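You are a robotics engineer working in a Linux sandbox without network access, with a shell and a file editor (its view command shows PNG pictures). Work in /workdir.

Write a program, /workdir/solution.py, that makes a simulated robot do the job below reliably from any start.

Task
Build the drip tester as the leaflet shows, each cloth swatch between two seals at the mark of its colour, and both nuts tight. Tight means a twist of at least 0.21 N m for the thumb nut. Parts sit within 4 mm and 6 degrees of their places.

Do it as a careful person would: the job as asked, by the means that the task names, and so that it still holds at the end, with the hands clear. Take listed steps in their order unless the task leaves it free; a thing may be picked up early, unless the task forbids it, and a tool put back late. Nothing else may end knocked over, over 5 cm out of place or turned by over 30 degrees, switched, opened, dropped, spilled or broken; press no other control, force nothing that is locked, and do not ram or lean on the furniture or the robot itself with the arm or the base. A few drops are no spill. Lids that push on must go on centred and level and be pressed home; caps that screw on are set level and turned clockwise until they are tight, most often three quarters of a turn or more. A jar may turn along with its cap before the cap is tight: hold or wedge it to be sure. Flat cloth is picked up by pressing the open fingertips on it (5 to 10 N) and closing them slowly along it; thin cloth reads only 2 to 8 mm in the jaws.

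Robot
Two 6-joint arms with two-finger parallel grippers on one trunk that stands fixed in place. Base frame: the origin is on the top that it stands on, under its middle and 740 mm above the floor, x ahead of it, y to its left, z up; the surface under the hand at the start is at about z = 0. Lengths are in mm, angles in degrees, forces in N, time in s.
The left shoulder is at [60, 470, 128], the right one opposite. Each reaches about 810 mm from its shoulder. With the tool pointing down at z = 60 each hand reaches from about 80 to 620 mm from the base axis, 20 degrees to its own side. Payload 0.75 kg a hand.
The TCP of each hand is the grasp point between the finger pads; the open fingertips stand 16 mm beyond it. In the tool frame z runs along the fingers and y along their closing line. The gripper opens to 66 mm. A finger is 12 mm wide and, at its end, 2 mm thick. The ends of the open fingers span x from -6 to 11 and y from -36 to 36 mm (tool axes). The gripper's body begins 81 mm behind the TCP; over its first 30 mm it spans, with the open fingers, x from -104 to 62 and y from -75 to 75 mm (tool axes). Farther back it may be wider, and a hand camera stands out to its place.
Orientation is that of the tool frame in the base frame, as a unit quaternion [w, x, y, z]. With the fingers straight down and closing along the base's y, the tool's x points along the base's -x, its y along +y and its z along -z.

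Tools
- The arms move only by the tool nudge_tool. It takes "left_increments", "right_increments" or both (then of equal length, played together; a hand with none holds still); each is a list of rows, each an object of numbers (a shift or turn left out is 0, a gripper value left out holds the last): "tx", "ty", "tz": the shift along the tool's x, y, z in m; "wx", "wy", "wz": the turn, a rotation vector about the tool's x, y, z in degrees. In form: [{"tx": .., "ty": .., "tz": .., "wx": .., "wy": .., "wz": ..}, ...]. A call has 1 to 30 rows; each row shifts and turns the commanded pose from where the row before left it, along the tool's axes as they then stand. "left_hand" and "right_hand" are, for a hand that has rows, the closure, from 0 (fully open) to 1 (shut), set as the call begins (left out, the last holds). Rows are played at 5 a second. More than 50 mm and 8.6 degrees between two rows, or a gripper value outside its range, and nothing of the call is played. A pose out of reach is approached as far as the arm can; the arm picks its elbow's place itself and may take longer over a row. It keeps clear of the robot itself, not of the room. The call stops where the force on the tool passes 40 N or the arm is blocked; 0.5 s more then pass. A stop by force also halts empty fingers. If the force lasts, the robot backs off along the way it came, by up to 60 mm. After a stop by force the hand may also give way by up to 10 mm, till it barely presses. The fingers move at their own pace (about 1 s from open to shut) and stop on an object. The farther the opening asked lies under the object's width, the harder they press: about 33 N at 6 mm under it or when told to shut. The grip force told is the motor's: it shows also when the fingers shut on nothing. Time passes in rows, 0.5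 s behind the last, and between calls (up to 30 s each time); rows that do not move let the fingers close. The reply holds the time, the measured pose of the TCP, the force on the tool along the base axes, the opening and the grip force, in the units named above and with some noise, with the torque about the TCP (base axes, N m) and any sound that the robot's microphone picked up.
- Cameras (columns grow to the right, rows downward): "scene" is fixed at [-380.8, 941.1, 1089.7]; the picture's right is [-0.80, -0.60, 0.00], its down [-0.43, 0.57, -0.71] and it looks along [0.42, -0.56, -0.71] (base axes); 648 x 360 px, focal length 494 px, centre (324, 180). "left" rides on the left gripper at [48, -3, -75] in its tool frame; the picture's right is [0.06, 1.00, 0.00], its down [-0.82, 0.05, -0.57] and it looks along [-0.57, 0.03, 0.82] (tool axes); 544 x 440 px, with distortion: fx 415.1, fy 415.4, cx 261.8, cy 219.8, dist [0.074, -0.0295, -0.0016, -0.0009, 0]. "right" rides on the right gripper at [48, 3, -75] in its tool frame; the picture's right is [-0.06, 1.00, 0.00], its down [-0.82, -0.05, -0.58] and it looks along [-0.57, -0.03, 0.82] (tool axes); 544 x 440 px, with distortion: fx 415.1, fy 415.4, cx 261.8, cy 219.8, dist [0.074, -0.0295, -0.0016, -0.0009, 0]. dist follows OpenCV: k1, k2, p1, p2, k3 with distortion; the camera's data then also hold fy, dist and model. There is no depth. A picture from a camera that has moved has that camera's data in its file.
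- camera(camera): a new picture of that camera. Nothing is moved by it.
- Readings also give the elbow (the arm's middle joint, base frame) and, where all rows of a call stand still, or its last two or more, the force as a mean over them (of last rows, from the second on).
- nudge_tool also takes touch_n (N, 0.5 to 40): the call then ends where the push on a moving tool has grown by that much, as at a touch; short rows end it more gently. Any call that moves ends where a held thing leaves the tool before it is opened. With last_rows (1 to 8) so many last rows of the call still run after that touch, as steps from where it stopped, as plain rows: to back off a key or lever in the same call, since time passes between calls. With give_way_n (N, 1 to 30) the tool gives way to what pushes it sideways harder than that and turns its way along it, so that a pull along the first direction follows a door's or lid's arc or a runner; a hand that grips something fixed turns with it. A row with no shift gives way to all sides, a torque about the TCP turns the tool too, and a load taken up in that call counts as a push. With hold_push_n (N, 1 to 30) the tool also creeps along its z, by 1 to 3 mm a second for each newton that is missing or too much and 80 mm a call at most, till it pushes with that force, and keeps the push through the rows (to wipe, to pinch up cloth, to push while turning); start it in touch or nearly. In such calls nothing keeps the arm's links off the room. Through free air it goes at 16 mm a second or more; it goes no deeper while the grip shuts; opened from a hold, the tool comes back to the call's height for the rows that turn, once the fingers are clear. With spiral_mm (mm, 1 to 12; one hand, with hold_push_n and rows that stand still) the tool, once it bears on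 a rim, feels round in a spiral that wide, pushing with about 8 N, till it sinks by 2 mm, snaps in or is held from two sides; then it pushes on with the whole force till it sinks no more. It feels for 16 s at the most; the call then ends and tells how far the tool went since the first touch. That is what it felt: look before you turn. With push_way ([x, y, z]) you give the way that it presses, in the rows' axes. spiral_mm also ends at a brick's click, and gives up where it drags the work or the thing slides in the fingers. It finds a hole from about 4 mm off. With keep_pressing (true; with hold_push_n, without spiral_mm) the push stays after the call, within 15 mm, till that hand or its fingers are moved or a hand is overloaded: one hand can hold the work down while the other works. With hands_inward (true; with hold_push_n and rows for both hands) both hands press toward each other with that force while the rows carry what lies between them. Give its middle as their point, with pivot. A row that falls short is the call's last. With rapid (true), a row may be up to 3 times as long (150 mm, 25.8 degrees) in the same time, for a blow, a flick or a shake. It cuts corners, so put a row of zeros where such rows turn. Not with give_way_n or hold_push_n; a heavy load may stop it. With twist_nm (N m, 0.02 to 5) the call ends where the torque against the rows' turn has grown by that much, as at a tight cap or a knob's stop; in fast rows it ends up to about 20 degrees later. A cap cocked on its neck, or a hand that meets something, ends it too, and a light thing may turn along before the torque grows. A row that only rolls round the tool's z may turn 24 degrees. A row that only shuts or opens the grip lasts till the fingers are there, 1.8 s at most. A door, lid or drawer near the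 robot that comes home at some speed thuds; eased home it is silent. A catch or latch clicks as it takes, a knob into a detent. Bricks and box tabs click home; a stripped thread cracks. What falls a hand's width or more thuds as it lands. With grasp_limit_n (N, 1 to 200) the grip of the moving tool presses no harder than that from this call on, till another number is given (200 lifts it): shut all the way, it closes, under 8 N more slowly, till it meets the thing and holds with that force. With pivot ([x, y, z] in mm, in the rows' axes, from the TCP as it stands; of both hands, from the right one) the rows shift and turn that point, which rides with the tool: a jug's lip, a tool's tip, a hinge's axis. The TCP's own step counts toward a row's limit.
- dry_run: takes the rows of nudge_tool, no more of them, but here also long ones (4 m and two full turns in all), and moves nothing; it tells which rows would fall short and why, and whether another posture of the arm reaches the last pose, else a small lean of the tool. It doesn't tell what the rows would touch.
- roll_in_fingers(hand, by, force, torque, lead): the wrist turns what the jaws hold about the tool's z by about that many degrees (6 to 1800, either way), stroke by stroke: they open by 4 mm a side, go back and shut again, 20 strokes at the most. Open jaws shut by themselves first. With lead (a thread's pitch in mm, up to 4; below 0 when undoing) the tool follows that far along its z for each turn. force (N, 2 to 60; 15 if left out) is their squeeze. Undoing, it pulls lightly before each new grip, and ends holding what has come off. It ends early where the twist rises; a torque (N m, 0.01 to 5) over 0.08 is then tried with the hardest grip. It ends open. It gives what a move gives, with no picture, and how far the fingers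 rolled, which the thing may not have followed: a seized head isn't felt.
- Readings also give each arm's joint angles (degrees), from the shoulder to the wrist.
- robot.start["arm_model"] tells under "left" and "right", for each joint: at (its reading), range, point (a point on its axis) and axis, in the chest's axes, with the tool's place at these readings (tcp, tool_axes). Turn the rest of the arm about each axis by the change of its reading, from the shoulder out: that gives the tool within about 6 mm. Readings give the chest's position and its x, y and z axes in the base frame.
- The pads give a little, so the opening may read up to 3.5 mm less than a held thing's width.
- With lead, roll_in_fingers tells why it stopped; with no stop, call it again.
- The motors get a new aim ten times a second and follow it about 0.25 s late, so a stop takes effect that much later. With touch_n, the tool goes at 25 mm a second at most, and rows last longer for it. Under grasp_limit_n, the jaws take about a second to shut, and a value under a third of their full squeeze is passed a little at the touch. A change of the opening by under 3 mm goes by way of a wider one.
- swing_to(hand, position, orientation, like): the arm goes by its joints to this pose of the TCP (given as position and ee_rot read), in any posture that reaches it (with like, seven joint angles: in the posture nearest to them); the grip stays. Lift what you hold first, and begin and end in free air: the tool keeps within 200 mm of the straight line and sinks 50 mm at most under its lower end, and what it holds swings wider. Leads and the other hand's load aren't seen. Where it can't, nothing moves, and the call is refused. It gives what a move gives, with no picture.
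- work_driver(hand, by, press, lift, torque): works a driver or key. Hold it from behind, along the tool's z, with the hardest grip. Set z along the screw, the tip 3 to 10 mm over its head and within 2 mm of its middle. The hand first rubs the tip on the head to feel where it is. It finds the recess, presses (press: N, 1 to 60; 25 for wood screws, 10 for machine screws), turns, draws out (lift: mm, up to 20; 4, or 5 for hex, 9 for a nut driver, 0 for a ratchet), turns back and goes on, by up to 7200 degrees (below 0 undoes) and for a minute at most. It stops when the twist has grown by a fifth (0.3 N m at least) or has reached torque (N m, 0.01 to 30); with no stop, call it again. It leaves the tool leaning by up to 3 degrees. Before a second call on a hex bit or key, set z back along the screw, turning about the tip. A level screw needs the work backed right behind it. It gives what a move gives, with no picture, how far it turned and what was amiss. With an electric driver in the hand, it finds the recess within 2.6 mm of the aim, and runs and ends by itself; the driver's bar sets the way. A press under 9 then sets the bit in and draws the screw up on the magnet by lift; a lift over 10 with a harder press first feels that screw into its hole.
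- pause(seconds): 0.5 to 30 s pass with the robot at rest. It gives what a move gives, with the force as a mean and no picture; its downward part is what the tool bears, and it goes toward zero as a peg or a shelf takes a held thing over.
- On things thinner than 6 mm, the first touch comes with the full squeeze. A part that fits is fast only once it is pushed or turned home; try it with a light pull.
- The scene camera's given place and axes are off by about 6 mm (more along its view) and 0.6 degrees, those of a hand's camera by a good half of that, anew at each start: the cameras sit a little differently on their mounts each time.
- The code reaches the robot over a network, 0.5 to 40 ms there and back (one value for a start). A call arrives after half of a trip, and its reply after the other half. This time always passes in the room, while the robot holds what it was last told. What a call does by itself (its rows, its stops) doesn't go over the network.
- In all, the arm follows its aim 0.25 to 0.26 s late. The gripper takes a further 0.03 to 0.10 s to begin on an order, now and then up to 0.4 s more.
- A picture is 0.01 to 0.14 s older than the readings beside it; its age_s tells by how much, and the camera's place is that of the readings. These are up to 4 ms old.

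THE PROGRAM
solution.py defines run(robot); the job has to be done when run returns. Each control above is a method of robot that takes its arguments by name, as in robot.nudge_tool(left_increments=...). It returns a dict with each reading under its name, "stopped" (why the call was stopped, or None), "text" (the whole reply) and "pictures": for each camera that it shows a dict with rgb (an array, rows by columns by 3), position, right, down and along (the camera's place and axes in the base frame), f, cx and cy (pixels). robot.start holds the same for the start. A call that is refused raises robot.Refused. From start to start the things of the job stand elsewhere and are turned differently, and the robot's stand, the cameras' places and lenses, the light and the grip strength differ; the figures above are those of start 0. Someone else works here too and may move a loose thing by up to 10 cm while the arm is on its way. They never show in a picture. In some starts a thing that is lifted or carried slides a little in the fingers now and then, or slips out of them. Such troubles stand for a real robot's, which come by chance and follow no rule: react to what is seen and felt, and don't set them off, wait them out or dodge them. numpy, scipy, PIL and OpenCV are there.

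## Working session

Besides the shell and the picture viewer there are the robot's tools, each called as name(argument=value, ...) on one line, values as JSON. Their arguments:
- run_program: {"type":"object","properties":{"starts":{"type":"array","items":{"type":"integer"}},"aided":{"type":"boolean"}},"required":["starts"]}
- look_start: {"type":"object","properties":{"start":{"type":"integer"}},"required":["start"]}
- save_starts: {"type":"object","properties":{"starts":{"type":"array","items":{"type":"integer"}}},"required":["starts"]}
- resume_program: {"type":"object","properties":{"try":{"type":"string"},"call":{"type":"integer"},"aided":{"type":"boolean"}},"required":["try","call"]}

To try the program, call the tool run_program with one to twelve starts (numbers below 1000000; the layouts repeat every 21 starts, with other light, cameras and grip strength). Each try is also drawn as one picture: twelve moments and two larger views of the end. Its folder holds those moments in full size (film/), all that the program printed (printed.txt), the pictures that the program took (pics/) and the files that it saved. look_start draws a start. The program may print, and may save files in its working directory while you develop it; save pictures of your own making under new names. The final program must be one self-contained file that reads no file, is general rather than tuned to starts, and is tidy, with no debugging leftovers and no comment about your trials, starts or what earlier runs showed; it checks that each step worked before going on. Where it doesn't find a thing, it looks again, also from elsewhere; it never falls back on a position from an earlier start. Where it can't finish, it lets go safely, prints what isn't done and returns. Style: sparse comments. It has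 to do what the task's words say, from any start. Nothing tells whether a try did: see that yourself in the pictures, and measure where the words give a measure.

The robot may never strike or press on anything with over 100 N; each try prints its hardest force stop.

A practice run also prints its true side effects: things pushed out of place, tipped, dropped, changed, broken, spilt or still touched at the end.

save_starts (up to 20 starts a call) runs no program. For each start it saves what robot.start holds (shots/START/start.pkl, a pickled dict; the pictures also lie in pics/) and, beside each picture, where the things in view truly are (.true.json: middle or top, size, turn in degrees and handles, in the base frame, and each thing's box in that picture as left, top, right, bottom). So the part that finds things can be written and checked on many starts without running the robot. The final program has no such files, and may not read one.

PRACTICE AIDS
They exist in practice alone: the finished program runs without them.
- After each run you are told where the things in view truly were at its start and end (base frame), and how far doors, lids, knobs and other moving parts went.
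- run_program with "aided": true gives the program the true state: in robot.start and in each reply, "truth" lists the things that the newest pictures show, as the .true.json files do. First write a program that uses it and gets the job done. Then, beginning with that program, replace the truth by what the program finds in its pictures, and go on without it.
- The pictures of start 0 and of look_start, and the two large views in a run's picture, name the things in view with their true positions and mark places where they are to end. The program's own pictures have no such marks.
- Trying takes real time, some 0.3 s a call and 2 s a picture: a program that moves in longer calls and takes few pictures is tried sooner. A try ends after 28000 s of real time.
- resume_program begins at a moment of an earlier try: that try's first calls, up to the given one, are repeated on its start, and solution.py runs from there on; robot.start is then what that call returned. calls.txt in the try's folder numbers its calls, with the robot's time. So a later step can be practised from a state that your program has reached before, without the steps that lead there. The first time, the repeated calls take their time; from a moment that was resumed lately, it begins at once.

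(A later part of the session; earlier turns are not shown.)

View /workdir/tmp/a.png

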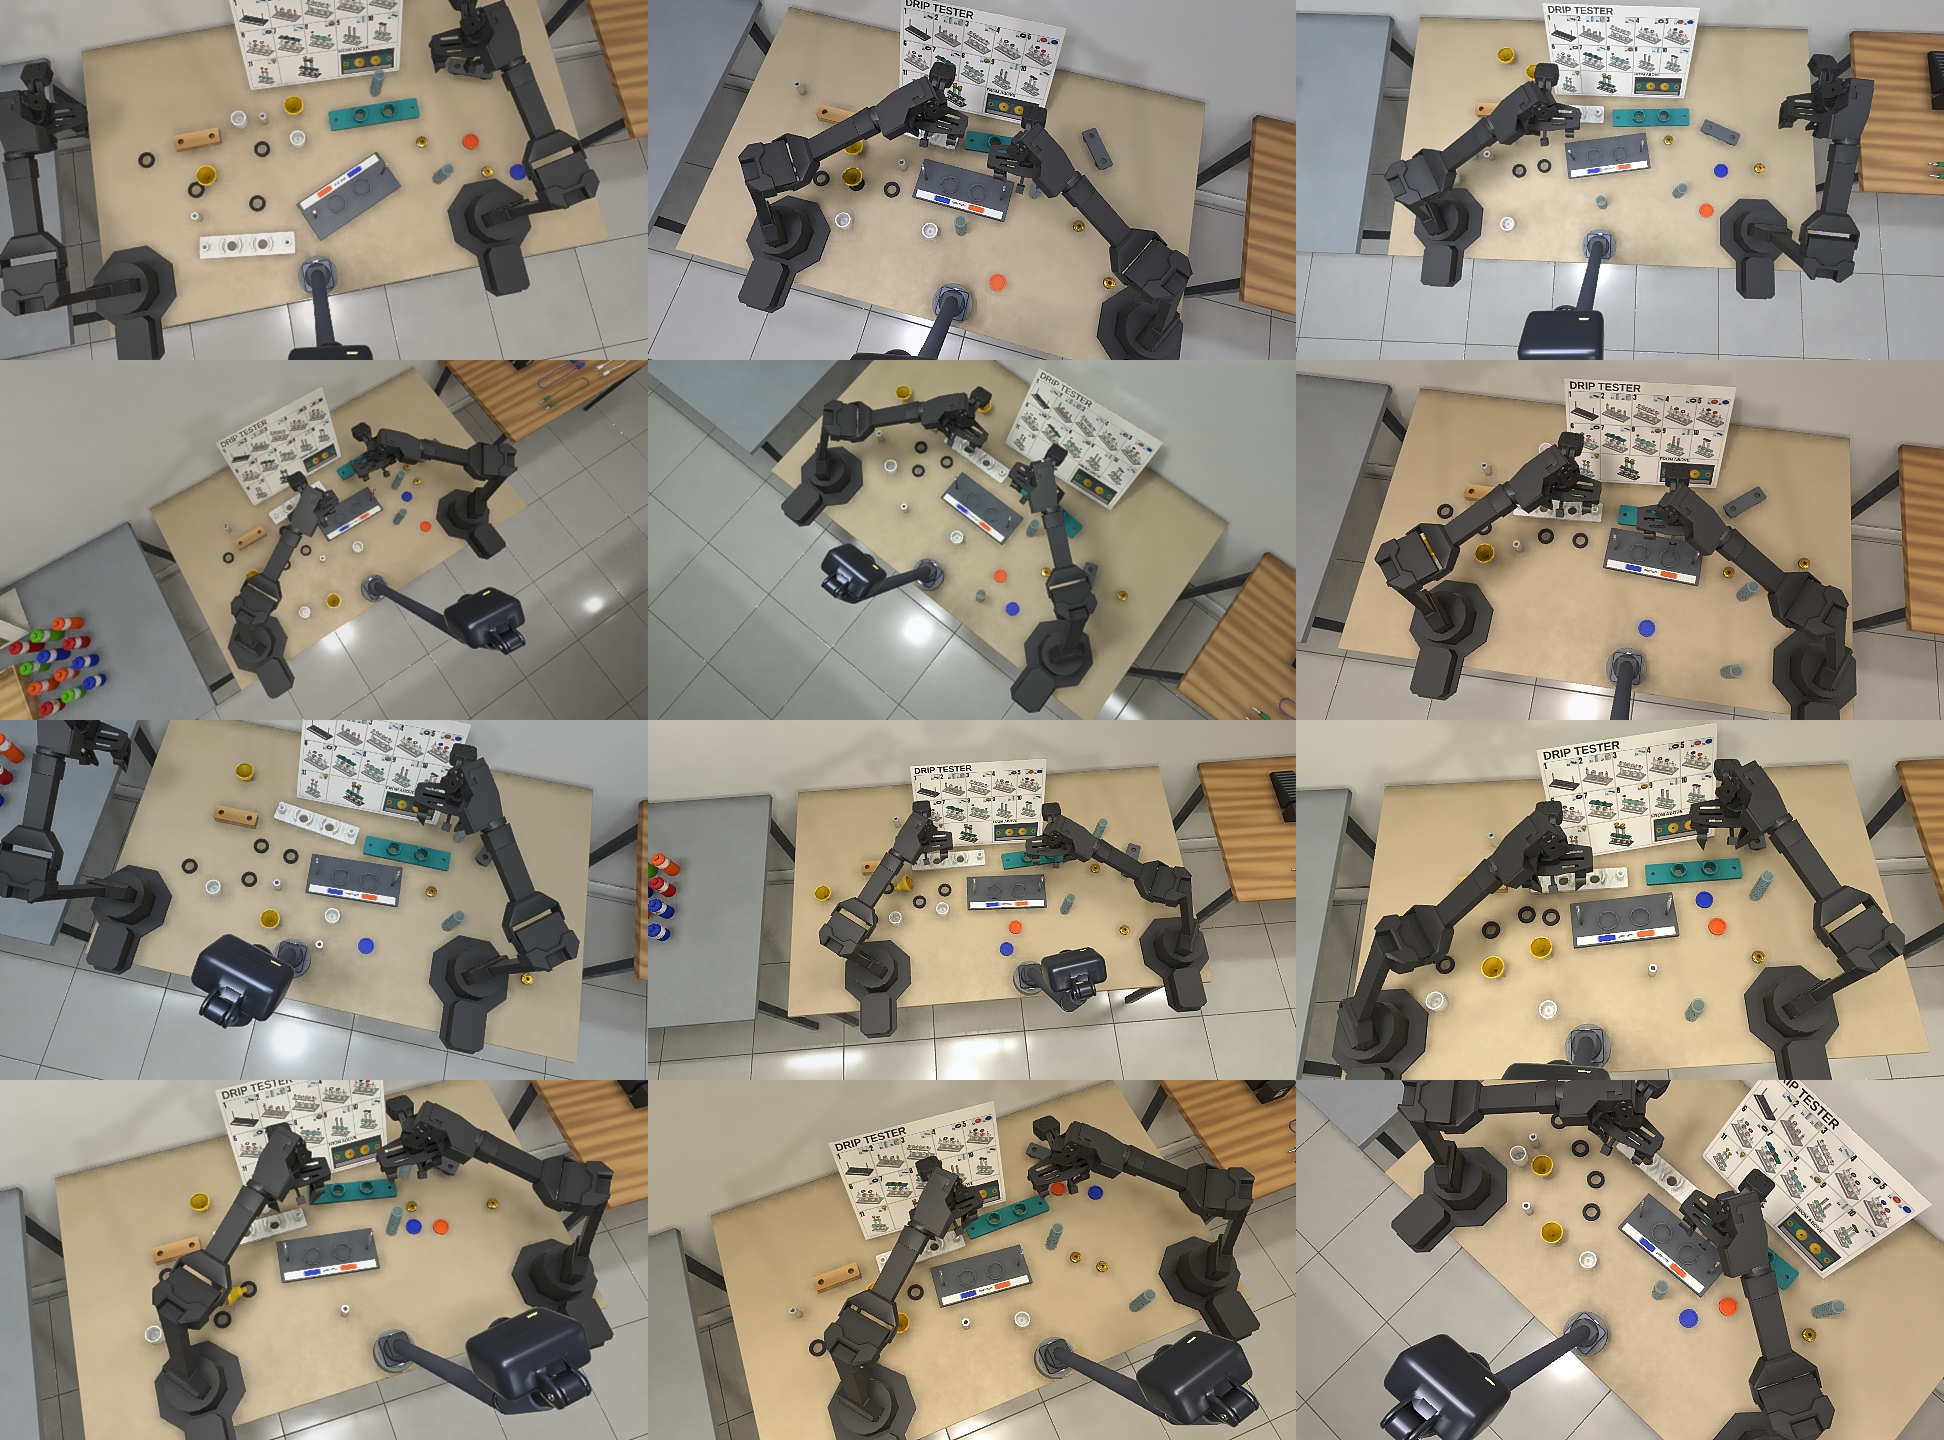

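View /workdir/tmp/b.png

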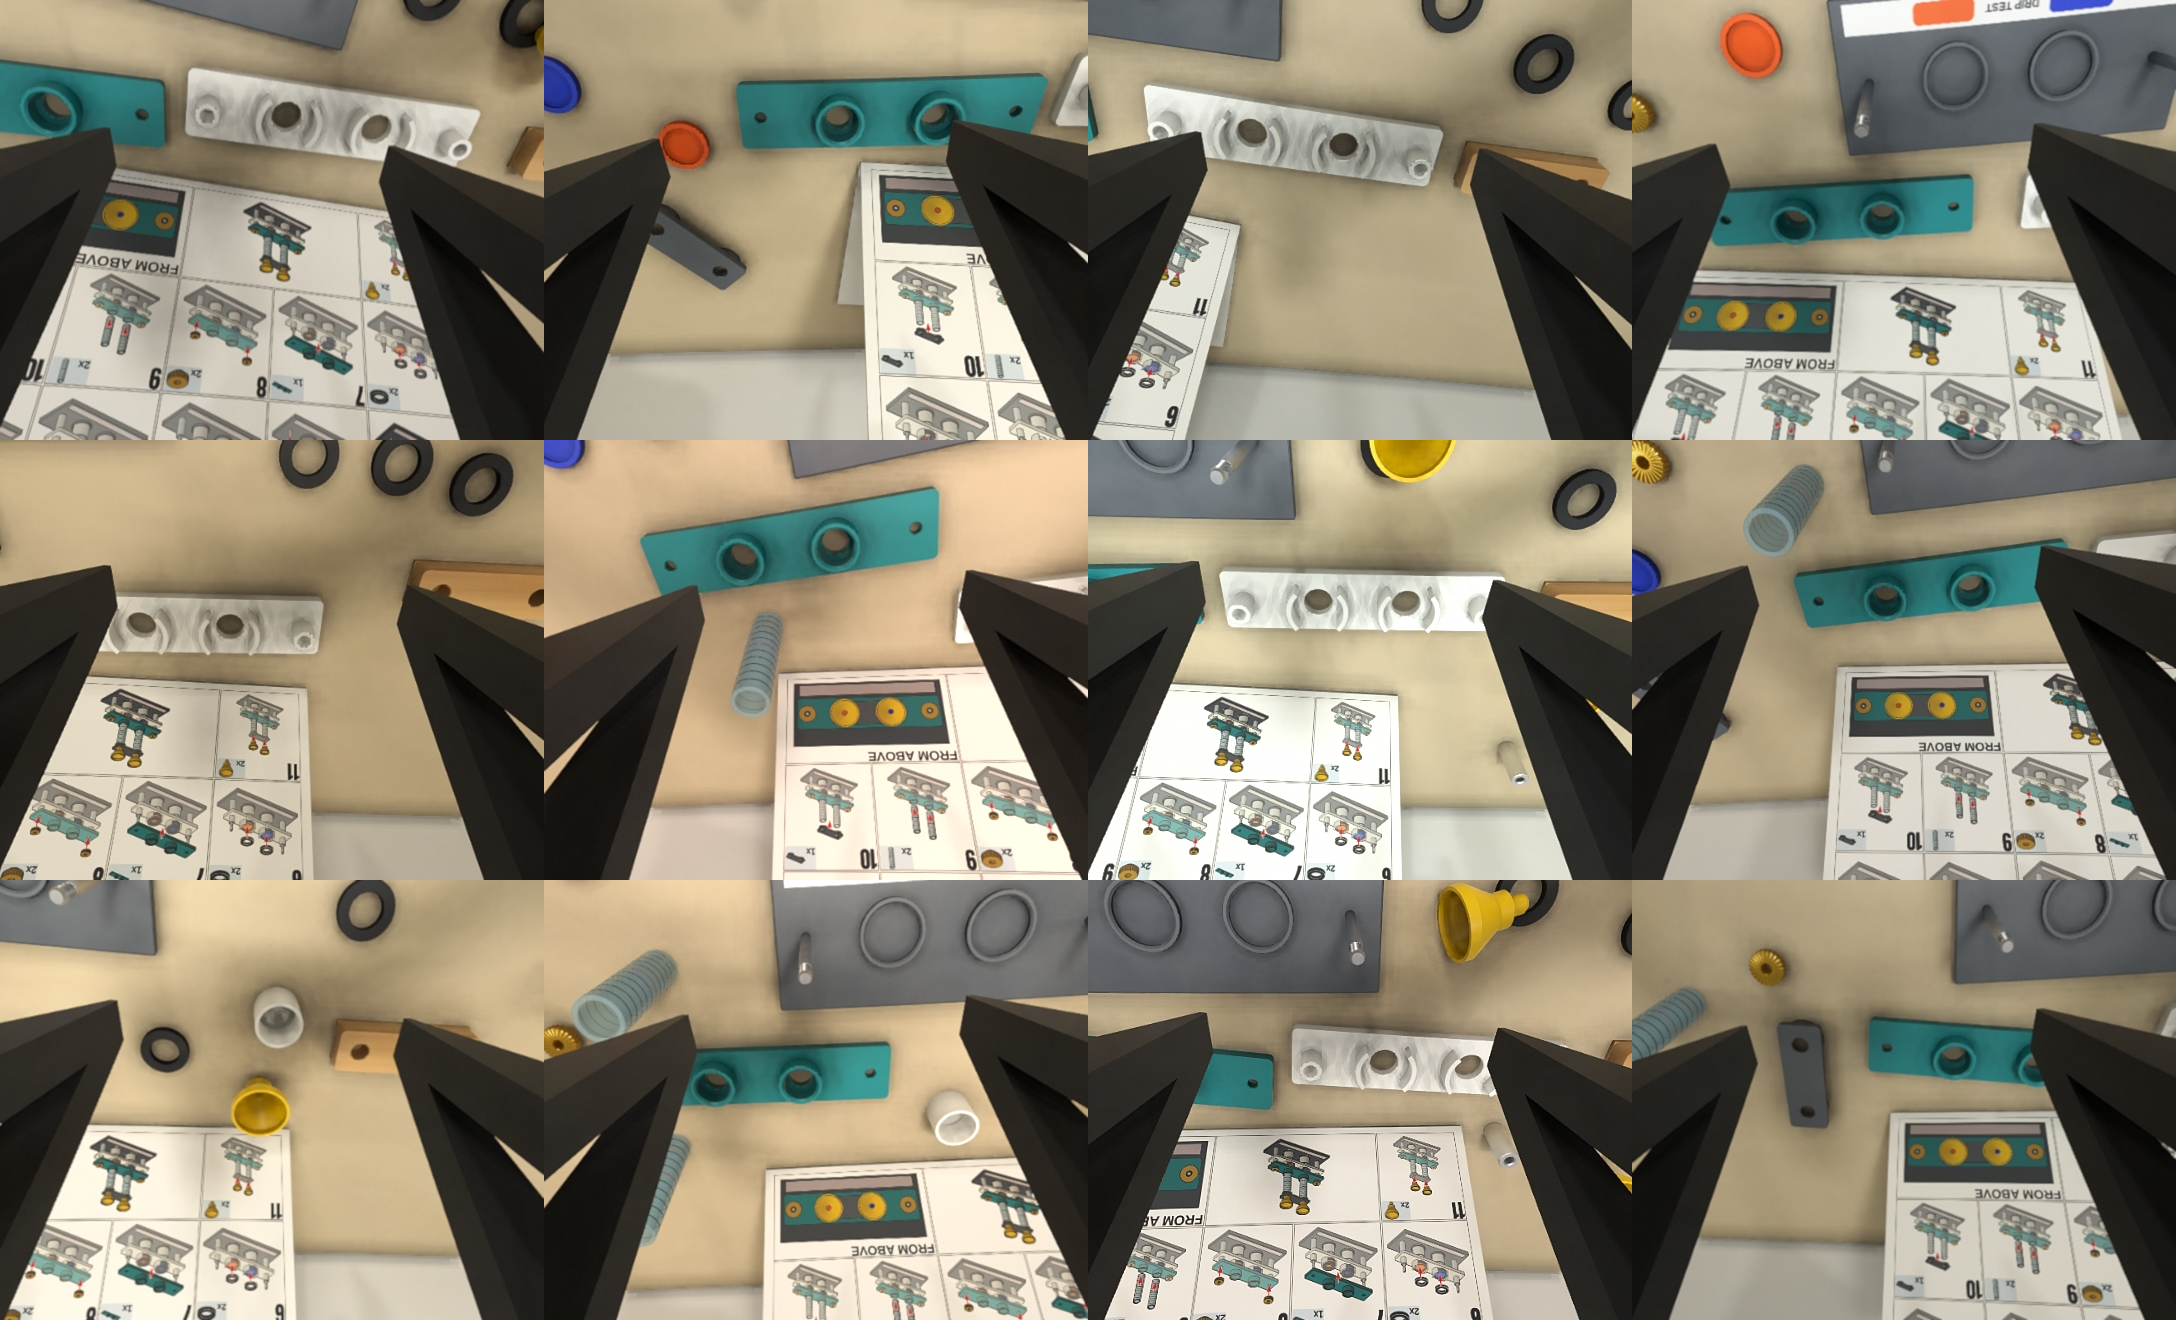

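```bash
cd /workdir; cat > solution.py <<'EOF'
import time, os, pickle
import numpy as np
from scipy.spatial.transform import Rotation as Ro

def pose(r,h):
    q=r[h+'_ee_rot']
    return np.array(r[h+'_position'],float), Ro.from_quat([q[1],q[2],q[3],q[0]]).as_matrix()
DOWN=np.diag([-1.,1,-1])
def rows(p0,R0,p1,R1,step=40,ang=8):
    rv=Ro.from_matrix(R0.T@R1).as_rotvec(degrees=True)
    n=int(max(1,np.ceil(np.linalg.norm(p1-p0)/step),np.ceil(np.linalg.norm(rv)/ang)))
    out=[];R=R0
    for i in range(n):
        d=R.T@(p1-p0)/n/1000
        out.append(dict(tx=d[0],ty=d[1],tz=d[2],wx=rv[0]/n,wy=rv[1]/n,wz=rv[2]/n))
        R=R@Ro.from_rotvec(rv/n,degrees=True).as_matrix()
    return out
def run(robot):
    print(os.getcwd(), [a for a in dir(robot) if not a.startswith('_')])
    r=robot.start
    print(r.keys()); print(r.get('truth'))
    p,R=pose(r,'left')
    def go(p1,R1):
        nonlocal p,R,r
        t=time.time()
        r=robot.nudge_tool(left_increments=rows(p,R,np.array(p1,float),R1))
        p,R=np.array(p1,float),R1
        q,S=pose(r,'left')
        print('dt',round(time.time()-t,2),'clock',r['clock'],'pics',list(r['pictures'].keys()),'err',q-p,Ro.from_matrix(S@R.T).as_rotvec(degrees=True).round(2),r['left_force'],r['stopped'])
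    def pic():
        t=time.time(); c=robot.camera(camera='left'); print('cam',round(time.time()-t,2),c.keys(),c.get('clock'),list(c['pictures']))
        return c
    go([330,200,300],DOWN); print(r['text'])
    c=pic(); print(c['text']); print(c.get('truth'))
    tilt=Ro.from_euler('y',-15,degrees=True).as_matrix()@DOWN
    for y in (110,0,-110):
        for x,z in ((500,260),(450,170)):
            go([x,y,z],tilt); pic()
    go([330,200,300],DOWN)
    for i in range(3):
        go([330,200,300],DOWN)
    for i in range(5):
        go([331+i,200,300],DOWN)
    print(robot.pause(seconds=1)['text'])
    print(robot.dry_run(left_increments=[dict(tx=-0.3)])['text'])
EOF
```

```text
(no output)
```

run_program(starts=[9], aided=true)

```text
start 9: the program ran to its end; ended at 20 s after 25 calls; force stops 0; side effects: none; picture: runs/004_start9/film.png
truly, at the start (base frame, mm): drip tester base middle [211.0, -88.0, 63.0], turned -105.0 degrees; white lower plate middle [429.0, 41.0, 17.0], turned -91.0 degrees; teal upper plate middle [428.0, -235.0, 14.0], turned -87.0 degrees; tube yoke middle [524.0, -447.0, 9.0], turned 44.0 degrees; drip cup middle [241.0, 114.0, 18.0], turned -70.0 degrees; spacer sleeve middle [276.0, 221.0, 25.0], turned -23.0 degrees; rubber seal middle [342.0, 4.0, 4.0], turned 95.0 degrees; rubber seal middle [341.0, 237.0, 4.0], turned -116.0 degrees; blue swatch hoop middle [79.0, -290.0, 4.0], turned -56.0 degrees; water tube middle [269.0, -566.0, 60.0], turned 120.0 degrees; funnel middle [136.0, 218.0, 28.0], turned -47.0 degrees; drip cup middle [432.0, 399.0, 18.0], turned 113.0 degrees; spacer sleeve middle [143.0, 136.0, 25.0], turned -108.0 degrees; rubber seal middle [338.0, 100.0, 4.0], turned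 -91.0 degrees; rubber seal middle [193.0, 351.0, 4.0], turned 152.0 degrees; orange swatch hoop middle [273.0, -288.0, 4.0], turned -68.0 degrees
truly, at the end (base frame, mm): drip tester base middle [211.0, -88.0, 63.0], turned -105.0 degrees; white lower plate middle [429.0, 41.0, 17.0], turned -91.0 degrees; teal upper plate middle [428.0, -235.0, 14.0], turned -87.0 degrees; tube yoke middle [524.0, -447.0, 9.0], turned 44.0 degrees; drip cup middle [241.0, 114.0, 18.0], turned -70.0 degrees; spacer sleeve middle [276.0, 221.0, 25.0], turned -23.0 degrees; rubber seal middle [342.0, 4.0, 4.0], turned 95.0 degrees; rubber seal middle [341.0, 237.0, 4.0], turned -116.0 degrees; blue swatch hoop middle [79.0, -290.0, 4.0], turned -56.0 degrees; water tube middle [269.0, -566.0, 60.0], turned 120.0 degrees; funnel middle [136.0, 218.0, 28.0], turned -47.0 degrees; drip cup middle [432.0, 399.0, 18.0], turned 113.0 degrees; spacer sleeve middle [143.0, 136.0, 25.0], turned -108.0 degrees; rubber seal middle [338.0, 100.0, 4.0], turned -91.0 degrees; rubber seal middle [193.0, 351.0, 4.0], turned 152.0 degrees; orange swatch hoop middle [273.0, -288.0, 4.0], turned -68.0 degrees
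', 'pictures']) None ['left']
dt 1.07 clock 4.9 pics [] err [-30.1  15.4  -1.7] [ 1.52  3.18 -0.15] [2.9, -2.9, 0.3] None
cam 0.84 dict_keys(['stopped', 'text', 'taken', 'truth', 'pictures']) None ['left']
dt 1.3 clock 6.3 pics [] err [-52.6  67.8 -38.7] [0.86 2.71 0.46] [-2.1, 0.9, -0.7] None
cam 1.03 dict_keys(['stopped', 'text', 'taken', 'truth', 'pictures']) None ['left']
dt 1.14 clock 7.5 pics [] err [-58.1  68.1 -45.2] [ 1.75  3.05 -0.12] [2.0, -4.4, 0.1] None
cam 0.96 dict_keys(['stopped', 'text', 'taken', 'truth', 'pictures']) None ['left']
dt 0.88 clock 8.8 pics [] err [-82.  126.5 -86.8] [0.99 2.6  0.36] [-0.5, 2.6, 0.0] None
cam 0.89 dict_keys(['stopped', 'text', 'taken', 'truth', 'pictures']) None ['left']
dt 0.72 clock 10.0 pics [] err [-87.3 126.8 -93.8] [ 1.99  2.94 -0.2 ] [3.0, -4.1, -0.5] None
cam 0.8 dict_keys(['stopped', 'text', 'taken', 'truth', 'pictures']) None ['left']
dt 1.72 clock 12.4 pics [] err [-80.4 122.1 -73.5] [0.46 1.95 0.34] [0.4, -0.2, 1.1] None
dt 1.24 clock 13.1 pics [] err [-81.4 122.7 -73.4] [0.46 2.18 0.23] [1.1, -1.5, 0.6] None
dt 0.52 clock 13.8 pics [] err [-81.4 122.7 -73.4] [0.46 2.18 0.23] [1.8, -1.2, 0.5] None
dt 0.47 clock 14.5 pics [] err [-81.5 122.8 -73.5] [0.46 2.18 0.23] [0.7, -1.8, -0.3] None
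dt 0.46 clock 15.2 pics [] err [-81.9 123.9 -73.6] [0.46 2.18 0.23] [0.8, -1.5, 0.9] None
dt 0.63 clock 15.9 pics [] err [-82.  124.5 -73.7] [0.46 2.18 0.23] [0.1, 0.0, 1.3] None
dt 0.56 clock 16.7 pics [] err [-82.8 124.6 -73.8] [0.46 2.18 0.23] [0.3, 0.0, 1.1] None
dt 0.71 clock 17.4 pics [] err [-83.7 124.6 -73.8] [0.46 2.18 0.23] [0.7, -1.3, 0.4] None
dt 1.06 clock 18.1 pics [] err [-84.2 125.3 -74.1] [0.46 2.18 0.23] [-0.3, 0.9, -0.3] None
clock: 19.6
left_position: [251.1, 325.1, 225.4]
left_ee_rot: [-0.02, -0.002, 1.0, 0.004]
left_force: [-1.0, 0.1, -1.3]
left_mean force: [-0.77, 0.11, -0.18]
left_ft_torque: [0.0, 0.04, 0.03]
left_grip_width: 65.7
left_grasp_force: 0.1
left_joint angles: [36.3, -21.2, 0.0, 112.0, 1.0, 91.3, 36.5]
left_elbow: [18.4, 499.1, 427.9]
right_position: [325.0, -435.5, 330.6]
right_ee_rot: [-0.009, -0.001, 1.0, -0.001]
right_force: [-0.7, -0.1, -0.7]
right_mean force: [-0.03, -0.1, -0.09]
right_ft_torque: [-0.03, 0.0, 0.01]
right_grip_width: 65.7
right_grasp_force: 0.2
right_joint angles: [7.4, -13.6, 0.0, 84.9, 0.0, 109.9, 7.3]
right_elbow: [46.9, -472.3, 433.8]
chest position: [-0.1, -0.1, 127.9]
chest axes: [[1.0, 0.0, 0.0], [0.0, 1.0, 0.0], [0.0, 0.0, 1.0]]
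every row is in reach
```

```bash
cd /workdir; ls -R runs/004_start9 | head -60; cut -c1-600 runs/004_start9/printed.txt | head -70; cat runs/004_start9/calls.txt | cut -c1-300 | head -8
```

```text
runs/004_start9:
calls.txt
film
film.png
pics
printed.txt
solution.py

runs/004_start9/film:
00_0s.png
01_0s.png
02_6s.png
03_6s.png
04_6s.png
05_12s.png
06_12s.png
07_17s.png
08_17s.png
09_17s.png
10_20s.png
11_20s.png

runs/004_start9/pics:
000_left.json
000_left.png
000_right.json
000_right.png
000_scene.json
000_scene.png
002_left.json
002_left.png
004_left.json
004_left.png
006_left.json
006_left.png
009_left.json
009_left.png
011_left.json
011_left.png
013_left.json
013_left.png
015_left.json
015_left.png
/workdir/runs/004_start9 ['Refused', 'start']
dict_keys(['stopped', 'text', 'clock', 'left_position', 'left_ee_rot', 'left_force', 'left_ft_torque', 'left_grip_width', 'left_grasp_force', 'left_joint angles', 'left_elbow', 'right_position', 'right_ee_rot', 'right_force', 'right_ft_torque', 'right_grip_width', 'right_grasp_force', 'right_joint angles', 'right_elbow', 'chest position', 'chest axes', 'truth', 'pictures', 'arm_model'])
[{'name': 'drip tester base', 'centre': [211.0, -88.0, 63.0], 'size': [260.0, 116.0, 127.0], 'yaw': -105.0, 'tilt': 0, 'foot_top_z': [0.0, 127.0]}, {'name': 'white lower plate', 'centre': [429.0, 41.0, 17.0], 'size': [248.0, 56.0, 34.0], 'yaw': -91.0, 'tilt': 0, 'foot_top_z': [0.0, 34.0]}, {'name': 'teal upper plate', 'centre': [428.0, -235.0, 14.0], 'size': [248.0, 56.0, 28.0], 'yaw': -87.0, 'tilt': 0, 'foot_top_z': [0.0, 28.0]}, {'name': 'tube yoke', 'centre': [524.0, -447.0, 9.0], 'size': [122.0, 42.0, 17.0], 'yaw': 44.0, 'tilt': 0, 'foot_top_z': [0.0, 17.0]}, {'name': 'drip cup', 'centre':
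dt 1.78 clock 1.9 pics [] err [-0.9  2.1 -3.1] [ 0.8   0.34 -0.34] [-1.7, 1.5, -1.5] None
clock: 1.9
left_position: [329.1, 202.1, 296.9]
left_ee_rot: [-0.003, 0.003, 1.0, 0.007]
left_force: [-1.7, 1.5, -1.5]
left_ft_torque: [0.02, 0.0, -0.01]
left_grip_width: 65.7
left_grasp_force: 0.0
left_joint angles: [45.0, 6.4, 0.0, 68.7, -0.3, 105.7, 44.6]
left_elbow: [125.0, 404.0, 417.9]
right_position: [324.8, -435.6, 330.9]
right_ee_rot: [-0.009, -0.001, 1.0, -0.001]
right_force: [0.7, 0.0, -0.4]
right_ft_torque: [-0.02, 0.03, 0.04]
right_grip_width: 65.7
right_grasp_force: 0.1
right_joint angles: [7.3, -13.7, 0.0, 84.8, 0.1, 109.9, 7.3]
right_elbow: [46.9, -472.3, 433.8]
left joints allow a turn about the tool's z of: [220.0, -130.0]
chest position: [-0.1, -0.1, 127.9]
chest axes: [[1.0, 0.0, 0.0], [0.0, 1.0, 0.0], [0.0, 0.0, 1.0]]
cam 1.31 dict_keys(['stopped', 'text', 'taken', 'truth', 'pictures']) None ['left']
taken
[{'name': 'drip tester base', 'centre': [211.0, -88.0, 63.0], 'size': [260.0, 116.0, 127.0], 'yaw': -105.0, 'tilt': 0, 'foot_top_z': [0.0, 127.0]}, {'name': 'white lower plate', 'centre': [429.0, 41.0, 17.0], 'size': [248.0, 56.0, 34.0], 'yaw': -91.0, 'tilt': 0, 'foot_top_z': [0.0, 34.0]}, {'name': 'teal upper plate', 'centre': [428.0, -235.0, 14.0], 'size': [248.0, 56.0, 28.0], 'yaw': -87.0, 'tilt': 0, 'foot_top_z': [0.0, 28.0]}, {'name': 'tube yoke', 'centre': [524.0, -447.0, 9.0], 'size': [122.0, 42.0, 17.0], 'yaw': 44.0, 'tilt': 0, 'foot_top_z': [0.0, 17.0]}, {'name': 'drip cup', 'centre':
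dt 1.57 clock 3.5 pics [] err [-29.3  13.1   1.1] [ 0.81  3.07 -0.01] [-1.4, 1.4, 0.1] None
cam 0.86 dict_keys(['stopped', 'text', 'taken', 'truth', 'pictures']) None ['left']
dt 1.07 clock 4.9 pics [] err [-30.1  15.4  -1.7] [ 1.52  3.18 -0.15] [2.9, -2.9, 0.3] None
cam 0.84 dict_keys(['stopped', 'text', 'taken', 'truth', 'pictures']) None ['left']
dt 1.3 clock 6.3 pics [] err [-52.6  67.8 -38.7] [0.86 2.71 0.46] [-2.1, 0.9, -0.7] None
cam 1.03 dict_keys(['stopped', 'text', 'taken', 'truth', 'pictures']) None ['left']
dt 1.14 clock 7.5 pics [] err [-58.1  68.1 -45.2] [ 1.75  3.05 -0.12] [2.0, -4.4, 0.1] None
cam 0.96 dict_keys(['stopped', 'text', 'taken', 'truth', 'pictures']) None ['left']
dt 0.88 clock 8.8 pics [] err [-82.  126.5 -86.8] [0.99 2.6  0.36] [-0.5, 2.6, 0.0] None
cam 0.89 dict_keys(['stopped', 'text', 'taken', 'truth', 'pictures']) None ['left']
dt 0.72 clock 10.0 pics [] err [-87.3 126.8 -93.8] [ 1.99  2.94 -0.2 ] [3.0, -4.1, -0.5] None
cam 0.8 dict_keys(['stopped', 'text', 'taken', 'truth', 'pictures']) None ['left']
dt 1.72 clock 12.4 pics [] err [-80.4 122.1 -73.5] [0.46 1.95 0.34] [0.4, -0.2, 1.1] None
dt 1.24 clock 13.1 pics [] err [-81.4 122.7 -73.4] [0.46 2.18 0.23] [1.1, -1.5, 0.6] None
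dt 0.52 clock 13.8 pics [] err [-81.4 122.7 -73.4] [0.46 2.18 0.23] [1.8, -1.2, 0.5] None
dt 0.47 clock 14.5 pics [] err [-81.5 122.8 -73.5] [0.46 2.18 0.23] [0.7, -1.8, -0.3] None
dt 0.46 clock 15.2 pics [] err [-81.9 123.9 -73.6] [0.46 2.18 0.23] [0.8, -1.5, 0.9] None
dt 0.63 clock 15.9 pics [] err [-82.  124.5 -73.7] [0.46 2.18 0.23] [0.1, 0.0, 1.3] None
dt 0.56 clock 16.7 pics [] err [-82.8 124.6 -73.8] [0.46 2.18 0.23] [0.3, 0.0, 1.1] None
dt 0.71 clock 17.4 pics [] err [-83.7 124.6 -73.8] [0.46 2.18 0.23] [0.7, -1.3, 0.4] None
dt 1.06 clock 18.1 pics [] err [-84.2 125.3 -74.1] [0.46 2.18 0.23] [-0.3, 0.9, -0.3] None
clock: 19.6
left_position: [251.1, 325.1, 225.4]
left_ee_rot: [-0.02, -0.002, 1.0, 0.004]
left_force: [-1.0, 0.1, -1.3]
left_mean force: [-0.77, 0.11, -0.18]
left_ft_torque: [0.0, 0.04, 0.03]
left_grip_width: 65.7
left_grasp_force: 0.1
left_joint angles: [36.3, -21.2, 0.0, 112.0, 1.0, 91.3, 36.5]
left_elbow: [18.4, 499.1, 427.9]
right_position: [325.0, -435.5, 330.6]
right_ee_rot: [-0.009, -0.001, 1.0, -0.001]
right_force: [-0.7, -0.1, -0.7]
right_mean force: [-0.03, -0.1, -0.09]
right_ft_torque: [-0.03, 0.0, 0.01]
right_grip_width: 65.7
right_grasp_force: 0.2
right_joint angles: [7.4, -13.6, 0.0, 84.9, 0.0, 109.9, 7.3]
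right_elbow: [46.9, -472.3, 433.8]
chest position: [-0.1, -0.1, 127.9]
chest axes: [[1.0, 0.0, 0.0], [0.0, 1.0, 0.0], [0.0, 0.0, 1.0]]
every row is in reach
1 1.9 s nudge_tool
2 1.9 s camera
3 3.5 s nudge_tool
4 3.5 s camera
5 4.9 s nudge_tool
6 4.9 s camera
7 6.3 s nudge_tool
8 6.3 s camera
```

```bash
cd /workdir; cat > mont.py <<'EOF'
import sys,cv2,numpy as np
def mont(ims,cols,out,scale=1,labels=None):
    ims=[cv2.imread(i) if isinstance(i,str) else i for i in ims]
    h=max(i.shape[0] for i in ims); w=max(i.shape[1] for i in ims)
    ims=[cv2.copyMakeBorder(i,0,h-i.shape[0],0,w-i.shape[1],cv2.BORDER_CONSTANT) for i in ims]
    if scale!=1: ims=[cv2.resize(i,None,fx=scale,fy=scale,interpolation=cv2.INTER_CUBIC if scale>1 else cv2.INTER_AREA) for i in ims]
    if labels:
        for i,l in zip(ims,labels): cv2.putText(i,str(l),(3,14),0,0.5,(0,0,255),1,cv2.LINE_AA)
    while len(ims)%cols: ims.append(np.zeros_like(ims[0]))
    cv2.imwrite(out,np.vstack([np.hstack(ims[i:i+cols]) for i in range(0,len(ims),cols)]))
if __name__=='__main__':
    import os
    f=sys.argv[3:]
    mont(f,int(sys.argv[1]),'/workdir/tmp/m.png',float(sys.argv[2]),[os.path.basename(x)[:-4] for x in f])
EOF
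python3 -c "
from mont import *
ims=[cv2.rotate(cv2.imread(f'runs/004_start9/pics/{i:03d}_left.png'),cv2.ROTATE_180) for i in (4,6,9,11,13,15)]
mont(ims,3,'tmp/m.png')"
```

```text
(no output)
```

View /workdir/tmp/m.png

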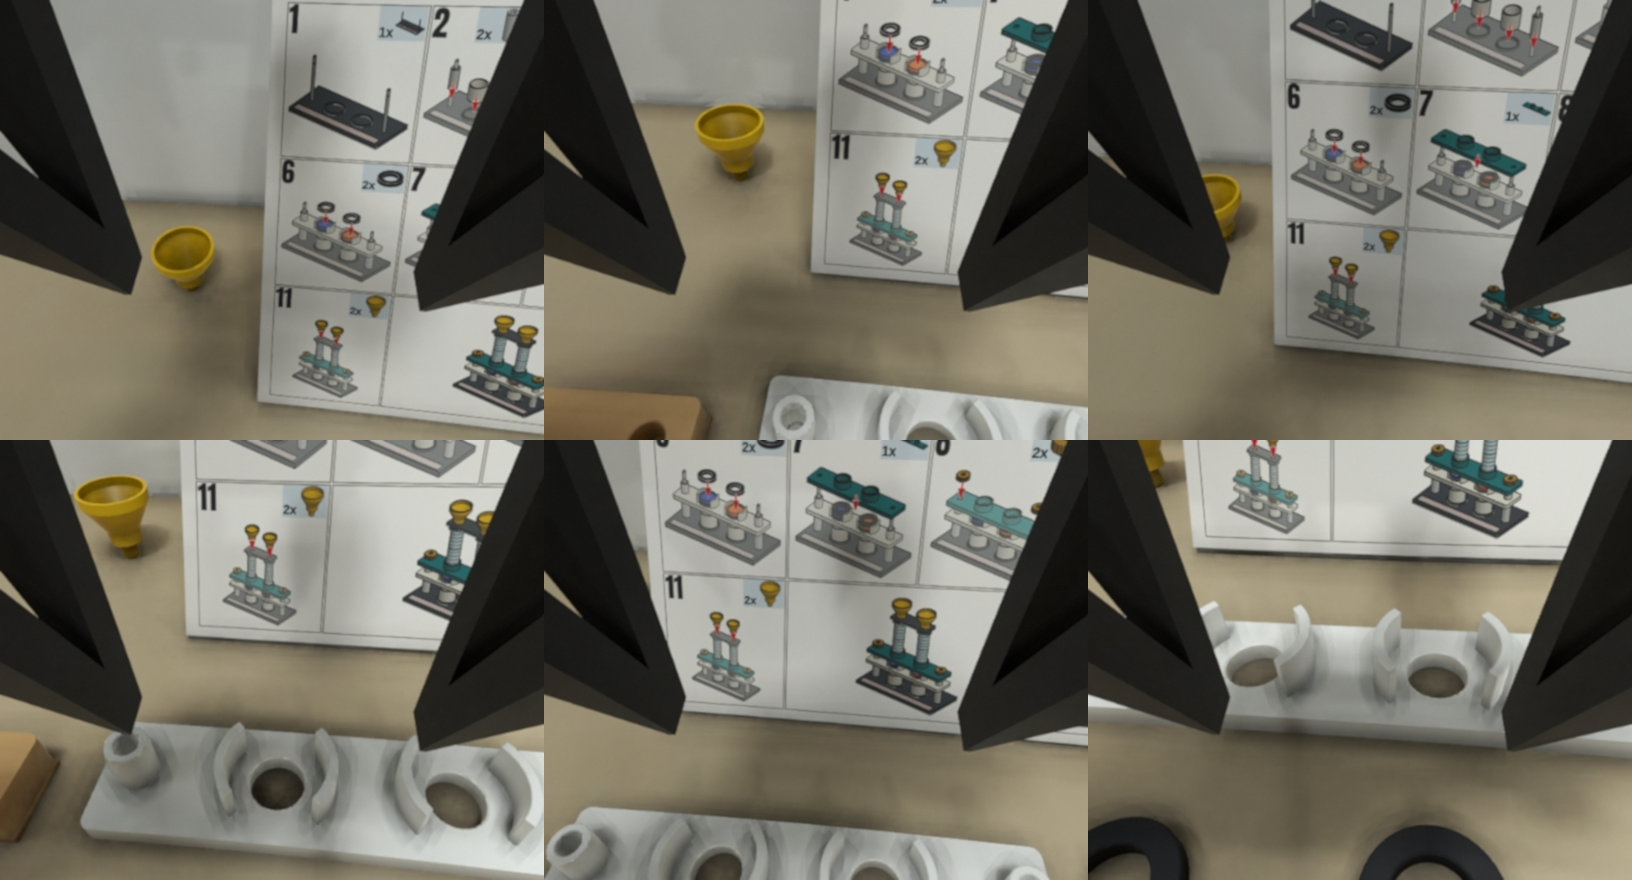

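```bash
cd /workdir; mkdir -p dev; cat > dev/kin.py <<'EOF'
import numpy as np
from scipy.spatial.transform import Rotation as Ro
D=np.pi/180
def Rz(a):
    c,s=np.cos(a*D),np.sin(a*D); return np.array([[c,-s,0],[s,c,0],[0,0,1.]])
def Ry(a):
    c,s=np.cos(a*D),np.sin(a*D); return np.array([[c,0,s],[0,1.,0],[-s,0,c]])
def Rx(a):
    c,s=np.cos(a*D),np.sin(a*D); return np.array([[1.,0,0],[0,c,-s],[0,s,c]])
def T(R=np.eye(3),p=(0,0,0)):
    M=np.eye(4);M[:3,:3]=R;M[:3,3]=p;return M
inv=np.linalg.inv
SIDE={'left':-1,'right':1}
SH={'left':np.array([60,470,128.]),'right':np.array([60,-470,128.])}
LO=np.array([-175,-104,2,-175,-105,-175.]);HI=np.array([175,70,178,175,126,175.])
LT=199.7
def fk(h,q):
    s=SIDE[h]
    R=Rz(s*q[0])@Ry(q[1]); p=SH[h]+R@[60,0,300]
    R=R@Ry(q[2]); p=p+R@[0,0,300]
    R=R@Rz(s*q[3])@Ry(q[4])@Rz(s*q[5])
    return T(R,p+R[:,2]*LT)
def ik(h,M):
    s=SIDE[h]; w=M[:3,3]-M[:3,2]*LT-SH[h]
    a=np.hypot(60,300); r=np.hypot(w[0],w[1]); d=np.linalg.norm(w)
    if d>a+300-2: return None
    q0=np.arctan2(w[1],w[0])/D
    up=np.arctan2(r,w[2])/D-np.arccos((a*a+d*d-9e4)/(2*a*d))/D
    el=180-np.arccos((a*a+9e4-d*d)/(600*a))/D
    q1=up-11.31;q2=el+11.31
    W=(Rz(q0)@Ry(q1+q2)).T@M[:3,:3]
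    q4=np.arccos(np.clip(W[2,2],-1,1))/D; q3=np.arctan2(W[1,2],W[0,2])/D; q5=np.arctan2(W[2,1],-W[2,0])/D
    q=np.array([s*q0,q1,q2,s*q3,q4,s*q5])
    return q if (q>LO).all() and (q<HI).all() else None
def pose(r,h):
    q=r[h+'_ee_rot']
    return T(Ro.from_quat([q[1],q[2],q[3],q[0]]).as_matrix(),r[h+'_position'])
def joints(r,h): return np.delete(np.array(r[h+'_joint angles'],float),2)
DOWN=np.diag([-1.,1,-1])
def tool(p,yaw=0,tilt=0): return T(Rz(yaw)@Ry(-tilt)@DOWN,p)
def rows(A,B,step=40,ang=8):
    rv=Ro.from_matrix(A[:3,:3].T@B[:3,:3]).as_rotvec(degrees=True); dp=B[:3,3]-A[:3,3]
    n=int(max(1,np.ceil(np.linalg.norm(dp)/step),np.ceil(np.linalg.norm(rv)/ang)))
    out=[];R=A[:3,:3]
    for i in range(n):
        d=R.T@dp/n/1000
        out.append(dict(tx=d[0],ty=d[1],tz=d[2],wx=rv[0]/n,wy=rv[1]/n,wz=rv[2]/n))
        R=R@Ro.from_rotvec(rv/n,degrees=True).as_matrix()
    return out
def campose(p): return T(np.array([p['right'],p['down'],p['along']]).T,p['position'])
def diff(A,B): return (B[:3,3]-A[:3,3]), Ro.from_matrix(B[:3,:3]@A[:3,:3].T).as_rotvec(degrees=True)
EOF
cat > dev/rec.py <<'EOF'
import pickle as _pk, time as _tm
class Rec:
    def __init__(s,robot):
        s.r=robot; s.start=robot.start; s.Refused=robot.Refused; s.f=open('log.pkl','wb'); s.n=0; s.w('start',{},robot.start,0)
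    def w(s,name,kw,r,dt):
        r=dict(r)
        if r.get('pictures'): r['pictures']={k:{a:b for a,b in v.items() if a!='rgb'} for k,v in r['pictures'].items()}
        _pk.dump((s.n,name,kw,r,dt),s.f); s.f.flush(); s.n+=1
    def __getattr__(s,name):
        def f(**kw):
            t=_tm.time()
            try: r=getattr(s.r,name)(**kw)
            except s.Refused as e:
                s.w(name,kw,{'refused':str(e)},0); raise
            s.w(name,kw,r,_tm.time()-t); return r
        return f
EOF
cat > dev/t1.py <<'EOF'
import sys; sys.path.insert(0,'/workdir/dev')
from kin import *
import pickle
np.set_printoptions(precision=3,suppress=True,linewidth=160)
for i in (0,1,7,9,12):
    d=pickle.load(open(f'/workdir/shots/{i}/start.pkl','rb'))
    for h in SIDE:
        M=pose(d,h); print(*diff(M,fk(h,d['arm_model'][h]['at'][:2]+d['arm_model'][h]['at'][3:])), ik(h,M)-joints(d,h))
        X=inv(M)@campose(d['pictures'][h]); p=d['pictures'][h]; print('   ',X[:3,3],Ro.from_matrix(X[:3,:3]).as_euler('yzx',degrees=True),p['f'],p['fy'],p['cx'],p['cy'],p['dist'])
EOF
python3 dev/t1.py
```

```text
[ 0.149 -0.56  -0.214] [ 0.025  0.072 -0.093] [-0.042 -0.176  0.173 -0.031 -0.152  0.02 ]
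    [ 48.179  -2.702 -74.078] [-84.015  54.88  -84.968] 415.1 415.4 261.8 219.8 [ 0.074 -0.029 -0.002 -0.001  0.   ]
[ 0.167  0.283 -0.104] [0.062 0.004 0.083] [-0.038 -0.026  0.056 -0.03   0.086  0.124]
    [ 47.726   2.578 -74.687] [-95.797  54.799 -94.635] 415.1 415.4 261.8 219.8 [ 0.074 -0.029 -0.002 -0.001  0.   ]
[ 0.145 -0.494 -0.253] [ 0.035  0.025 -0.057] [-0.036 -0.113  0.188 -0.037 -0.058  0.052]
    [ 48.524  -3.105 -73.885] [-83.833  54.718 -85.045] 415.1 415.4 261.8 219.8 [ 0.074 -0.029 -0.002 -0.001  0.   ]
[ 0.083  0.255 -0.181] [ 0.054  0.075 -0.034] [ 0.05  -0.075  0.039 -0.107  0.043 -0.01 ]
    [ 47.221   3.025 -74.609] [-95.808  54.786 -94.86 ] 415.1 415.4 261.8 219.8 [ 0.074 -0.029 -0.002 -0.001  0.   ]
[ 0.218 -0.085  0.096] [-0.068  0.068 -0.103] [ 0.048 -0.068  0.087 -0.12  -0.018  0.13 ]
    [ 47.896  -3.011 -73.97 ] [-84.176  54.762 -85.225] 415.1 415.4 261.8 219.8 [ 0.074 -0.029 -0.002 -0.001  0.   ]
[0.456 0.181 0.275] [ 0.034 -0.007  0.089] [ 0.005 -0.054  0.116 -0.015 -0.044  0.083]
    [ 48.309   3.354 -74.744] [-95.89   54.687 -94.925] 415.1 415.4 261.8 219.8 [ 0.074 -0.029 -0.002 -0.001  0.   ]
[ 0.385 -0.171  0.033] [-0.005  0.059 -0.011] [-0.086 -0.078  0.078 -0.006 -0.069 -0.017]
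    [ 47.722  -3.388 -73.753] [-83.942  54.762 -85.012] 415.1 415.4 261.8 219.8 [ 0.074 -0.029 -0.002 -0.001  0.   ]
[ 0.426 -0.137 -0.098] [ 0.026 -0.008 -0.005] [ 0.099 -0.022  0.079 -0.065 -0.007 -0.004]
    [ 48.392   3.445 -74.454] [-95.985  54.7   -94.919] 415.1 415.4 261.8 219.8 [ 0.074 -0.029 -0.002 -0.001  0.   ]
[ 0.791 -0.041  0.004] [-0.022 -0.026 -0.047] [ 0.036 -0.175  0.115 -0.011  0.006  0.021]
    [ 47.985  -2.452 -73.76 ] [-84.128  54.725 -85.204] 415.1 415.4 261.8 219.8 [ 0.074 -0.029 -0.002 -0.001  0.   ]
[ 0.075 -0.322  0.067] [ 0.071 -0.027 -0.022] [ 0.05   0.059  0.019 -0.062  0.045  0.009]
    [ 47.898   1.993 -74.675] [-96.115  54.684 -95.117] 415.1 415.4 261.8 219.8 [ 0.074 -0.029 -0.002 -0.001  0.   ]
```

```bash
cd /workdir; cat > dev/e2.py <<'EOF'
import sys; sys.path.insert(0,'/workdir/dev')
from kin import *
from rec import Rec
import time
np.set_printoptions(precision=2,suppress=True,linewidth=160)
def run(robot):
    robot=Rec(robot); r=robot.start
    cmd={h:pose(r,h) for h in SIDE}
    X={h:inv(pose(r,h))@campose(r['pictures'][h]) for h in SIDE}
    def go(h,M,rapid=False):
        q0=ik(h,cmd[h]); q1=ik(h,M)
        if q1 is None: print('unreachable',h,M[:3,3]); return False
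        for n in range(1,60):
            P=[cmd[h]]+[fk(h,q0+(q1-q0)*i/n) for i in range(1,n+1)]
            if all(len(rows(a,b,48,8.3))==1 for a,b in zip(P,P[1:])): break
        rr=[rows(a,b,48,8.3)[0] for a,b in zip(P,P[1:])]
        for i in range(0,len(rr),30):
            r=robot.nudge_tool(**{h+'_increments':rr[i:i+30]})
        cmd[h]=M
        print(robot.n-1,h,r['clock'],*diff(M,pose(r,h)),joints(r,h)-q1,r['stopped'],r['text'].split('\n')[0] if not r['text'].startswith('clock') else '')
        return True
    def view(h,t,dist,az,el):
        t=np.array(t,float)
        if az is None: az=np.degrees(np.arctan2(*(t-SH[h])[1::-1]))
        C=T(Rz(az)@Ry(el-90)@np.array([[0,1,0],[1,0,0],[0,0,-1.]])); C[:3,3]=t-C[:3,2]*dist
        return C@inv(X[h])
    def up(M):
        M=M.copy(); M[2,3]=max(M[2,3],200); return M
    def look(h,t,views):
        first=True
        for v in views:
            M=view(h,t,*v)
            if ik(h,M) is None: print('no',t,v); continue
            if first: go(h,up(cmd[h])); go(h,up(M)); first=False
            go(h,M); robot.camera(camera=h); print('  pic',robot.n-1,t,v)
    L,R='left','right'
    look(L,(640,120,200),[(230,-5,35)])
    look(L,(640,0,200),[(230,-15,35)])
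    look(L,(580,60,100),[(230,-15,40)])
    look(L,(429,90,20),[(220,None,85),(200,None,55),(220,-10,35)])
    look(L,(432,399,20),[(170,None,88),(170,None,55),(190,None,32)])
    look(L,(425,260,20),[(200,None,88),(200,None,45)])
    look(L,(276,221,30),[(170,None,88),(180,None,55)])
    look(L,(136,218,30),[(170,None,88),(180,None,55),(200,None,38)])
    look(L,(341,237,4),[(190,None,70)])
    go(L,up(cmd[L])); go(L,tool((300,470,300)))
    look(R,(640,-90,200),[(230,15,35)])
    look(R,(590,-90,110),[(230,15,40)])
    look(R,(428,-270,20),[(220,None,85),(200,None,55),(220,10,33)])
    look(R,(524,-447,10),[(190,None,80),(180,None,55),(200,-20,30),(200,30,33)])
    look(R,(275,-375,10),[(150,None,88),(160,None,55),(200,None,40)])
    look(R,(273,-288,4),[(160,None,88),(170,None,55)])
    look(R,(269,-566,90),[(190,None,88),(200,None,50)])
    look(R,(211,-88,40),[(300,None,88),(300,None,60),(300,None,45)])
    look(R,(185,-185,100),[(170,None,88),(180,None,45)])
    robot.camera(camera='scene')
EOF
cp dev/e2.py solution.py
```

```text
(no output)
```

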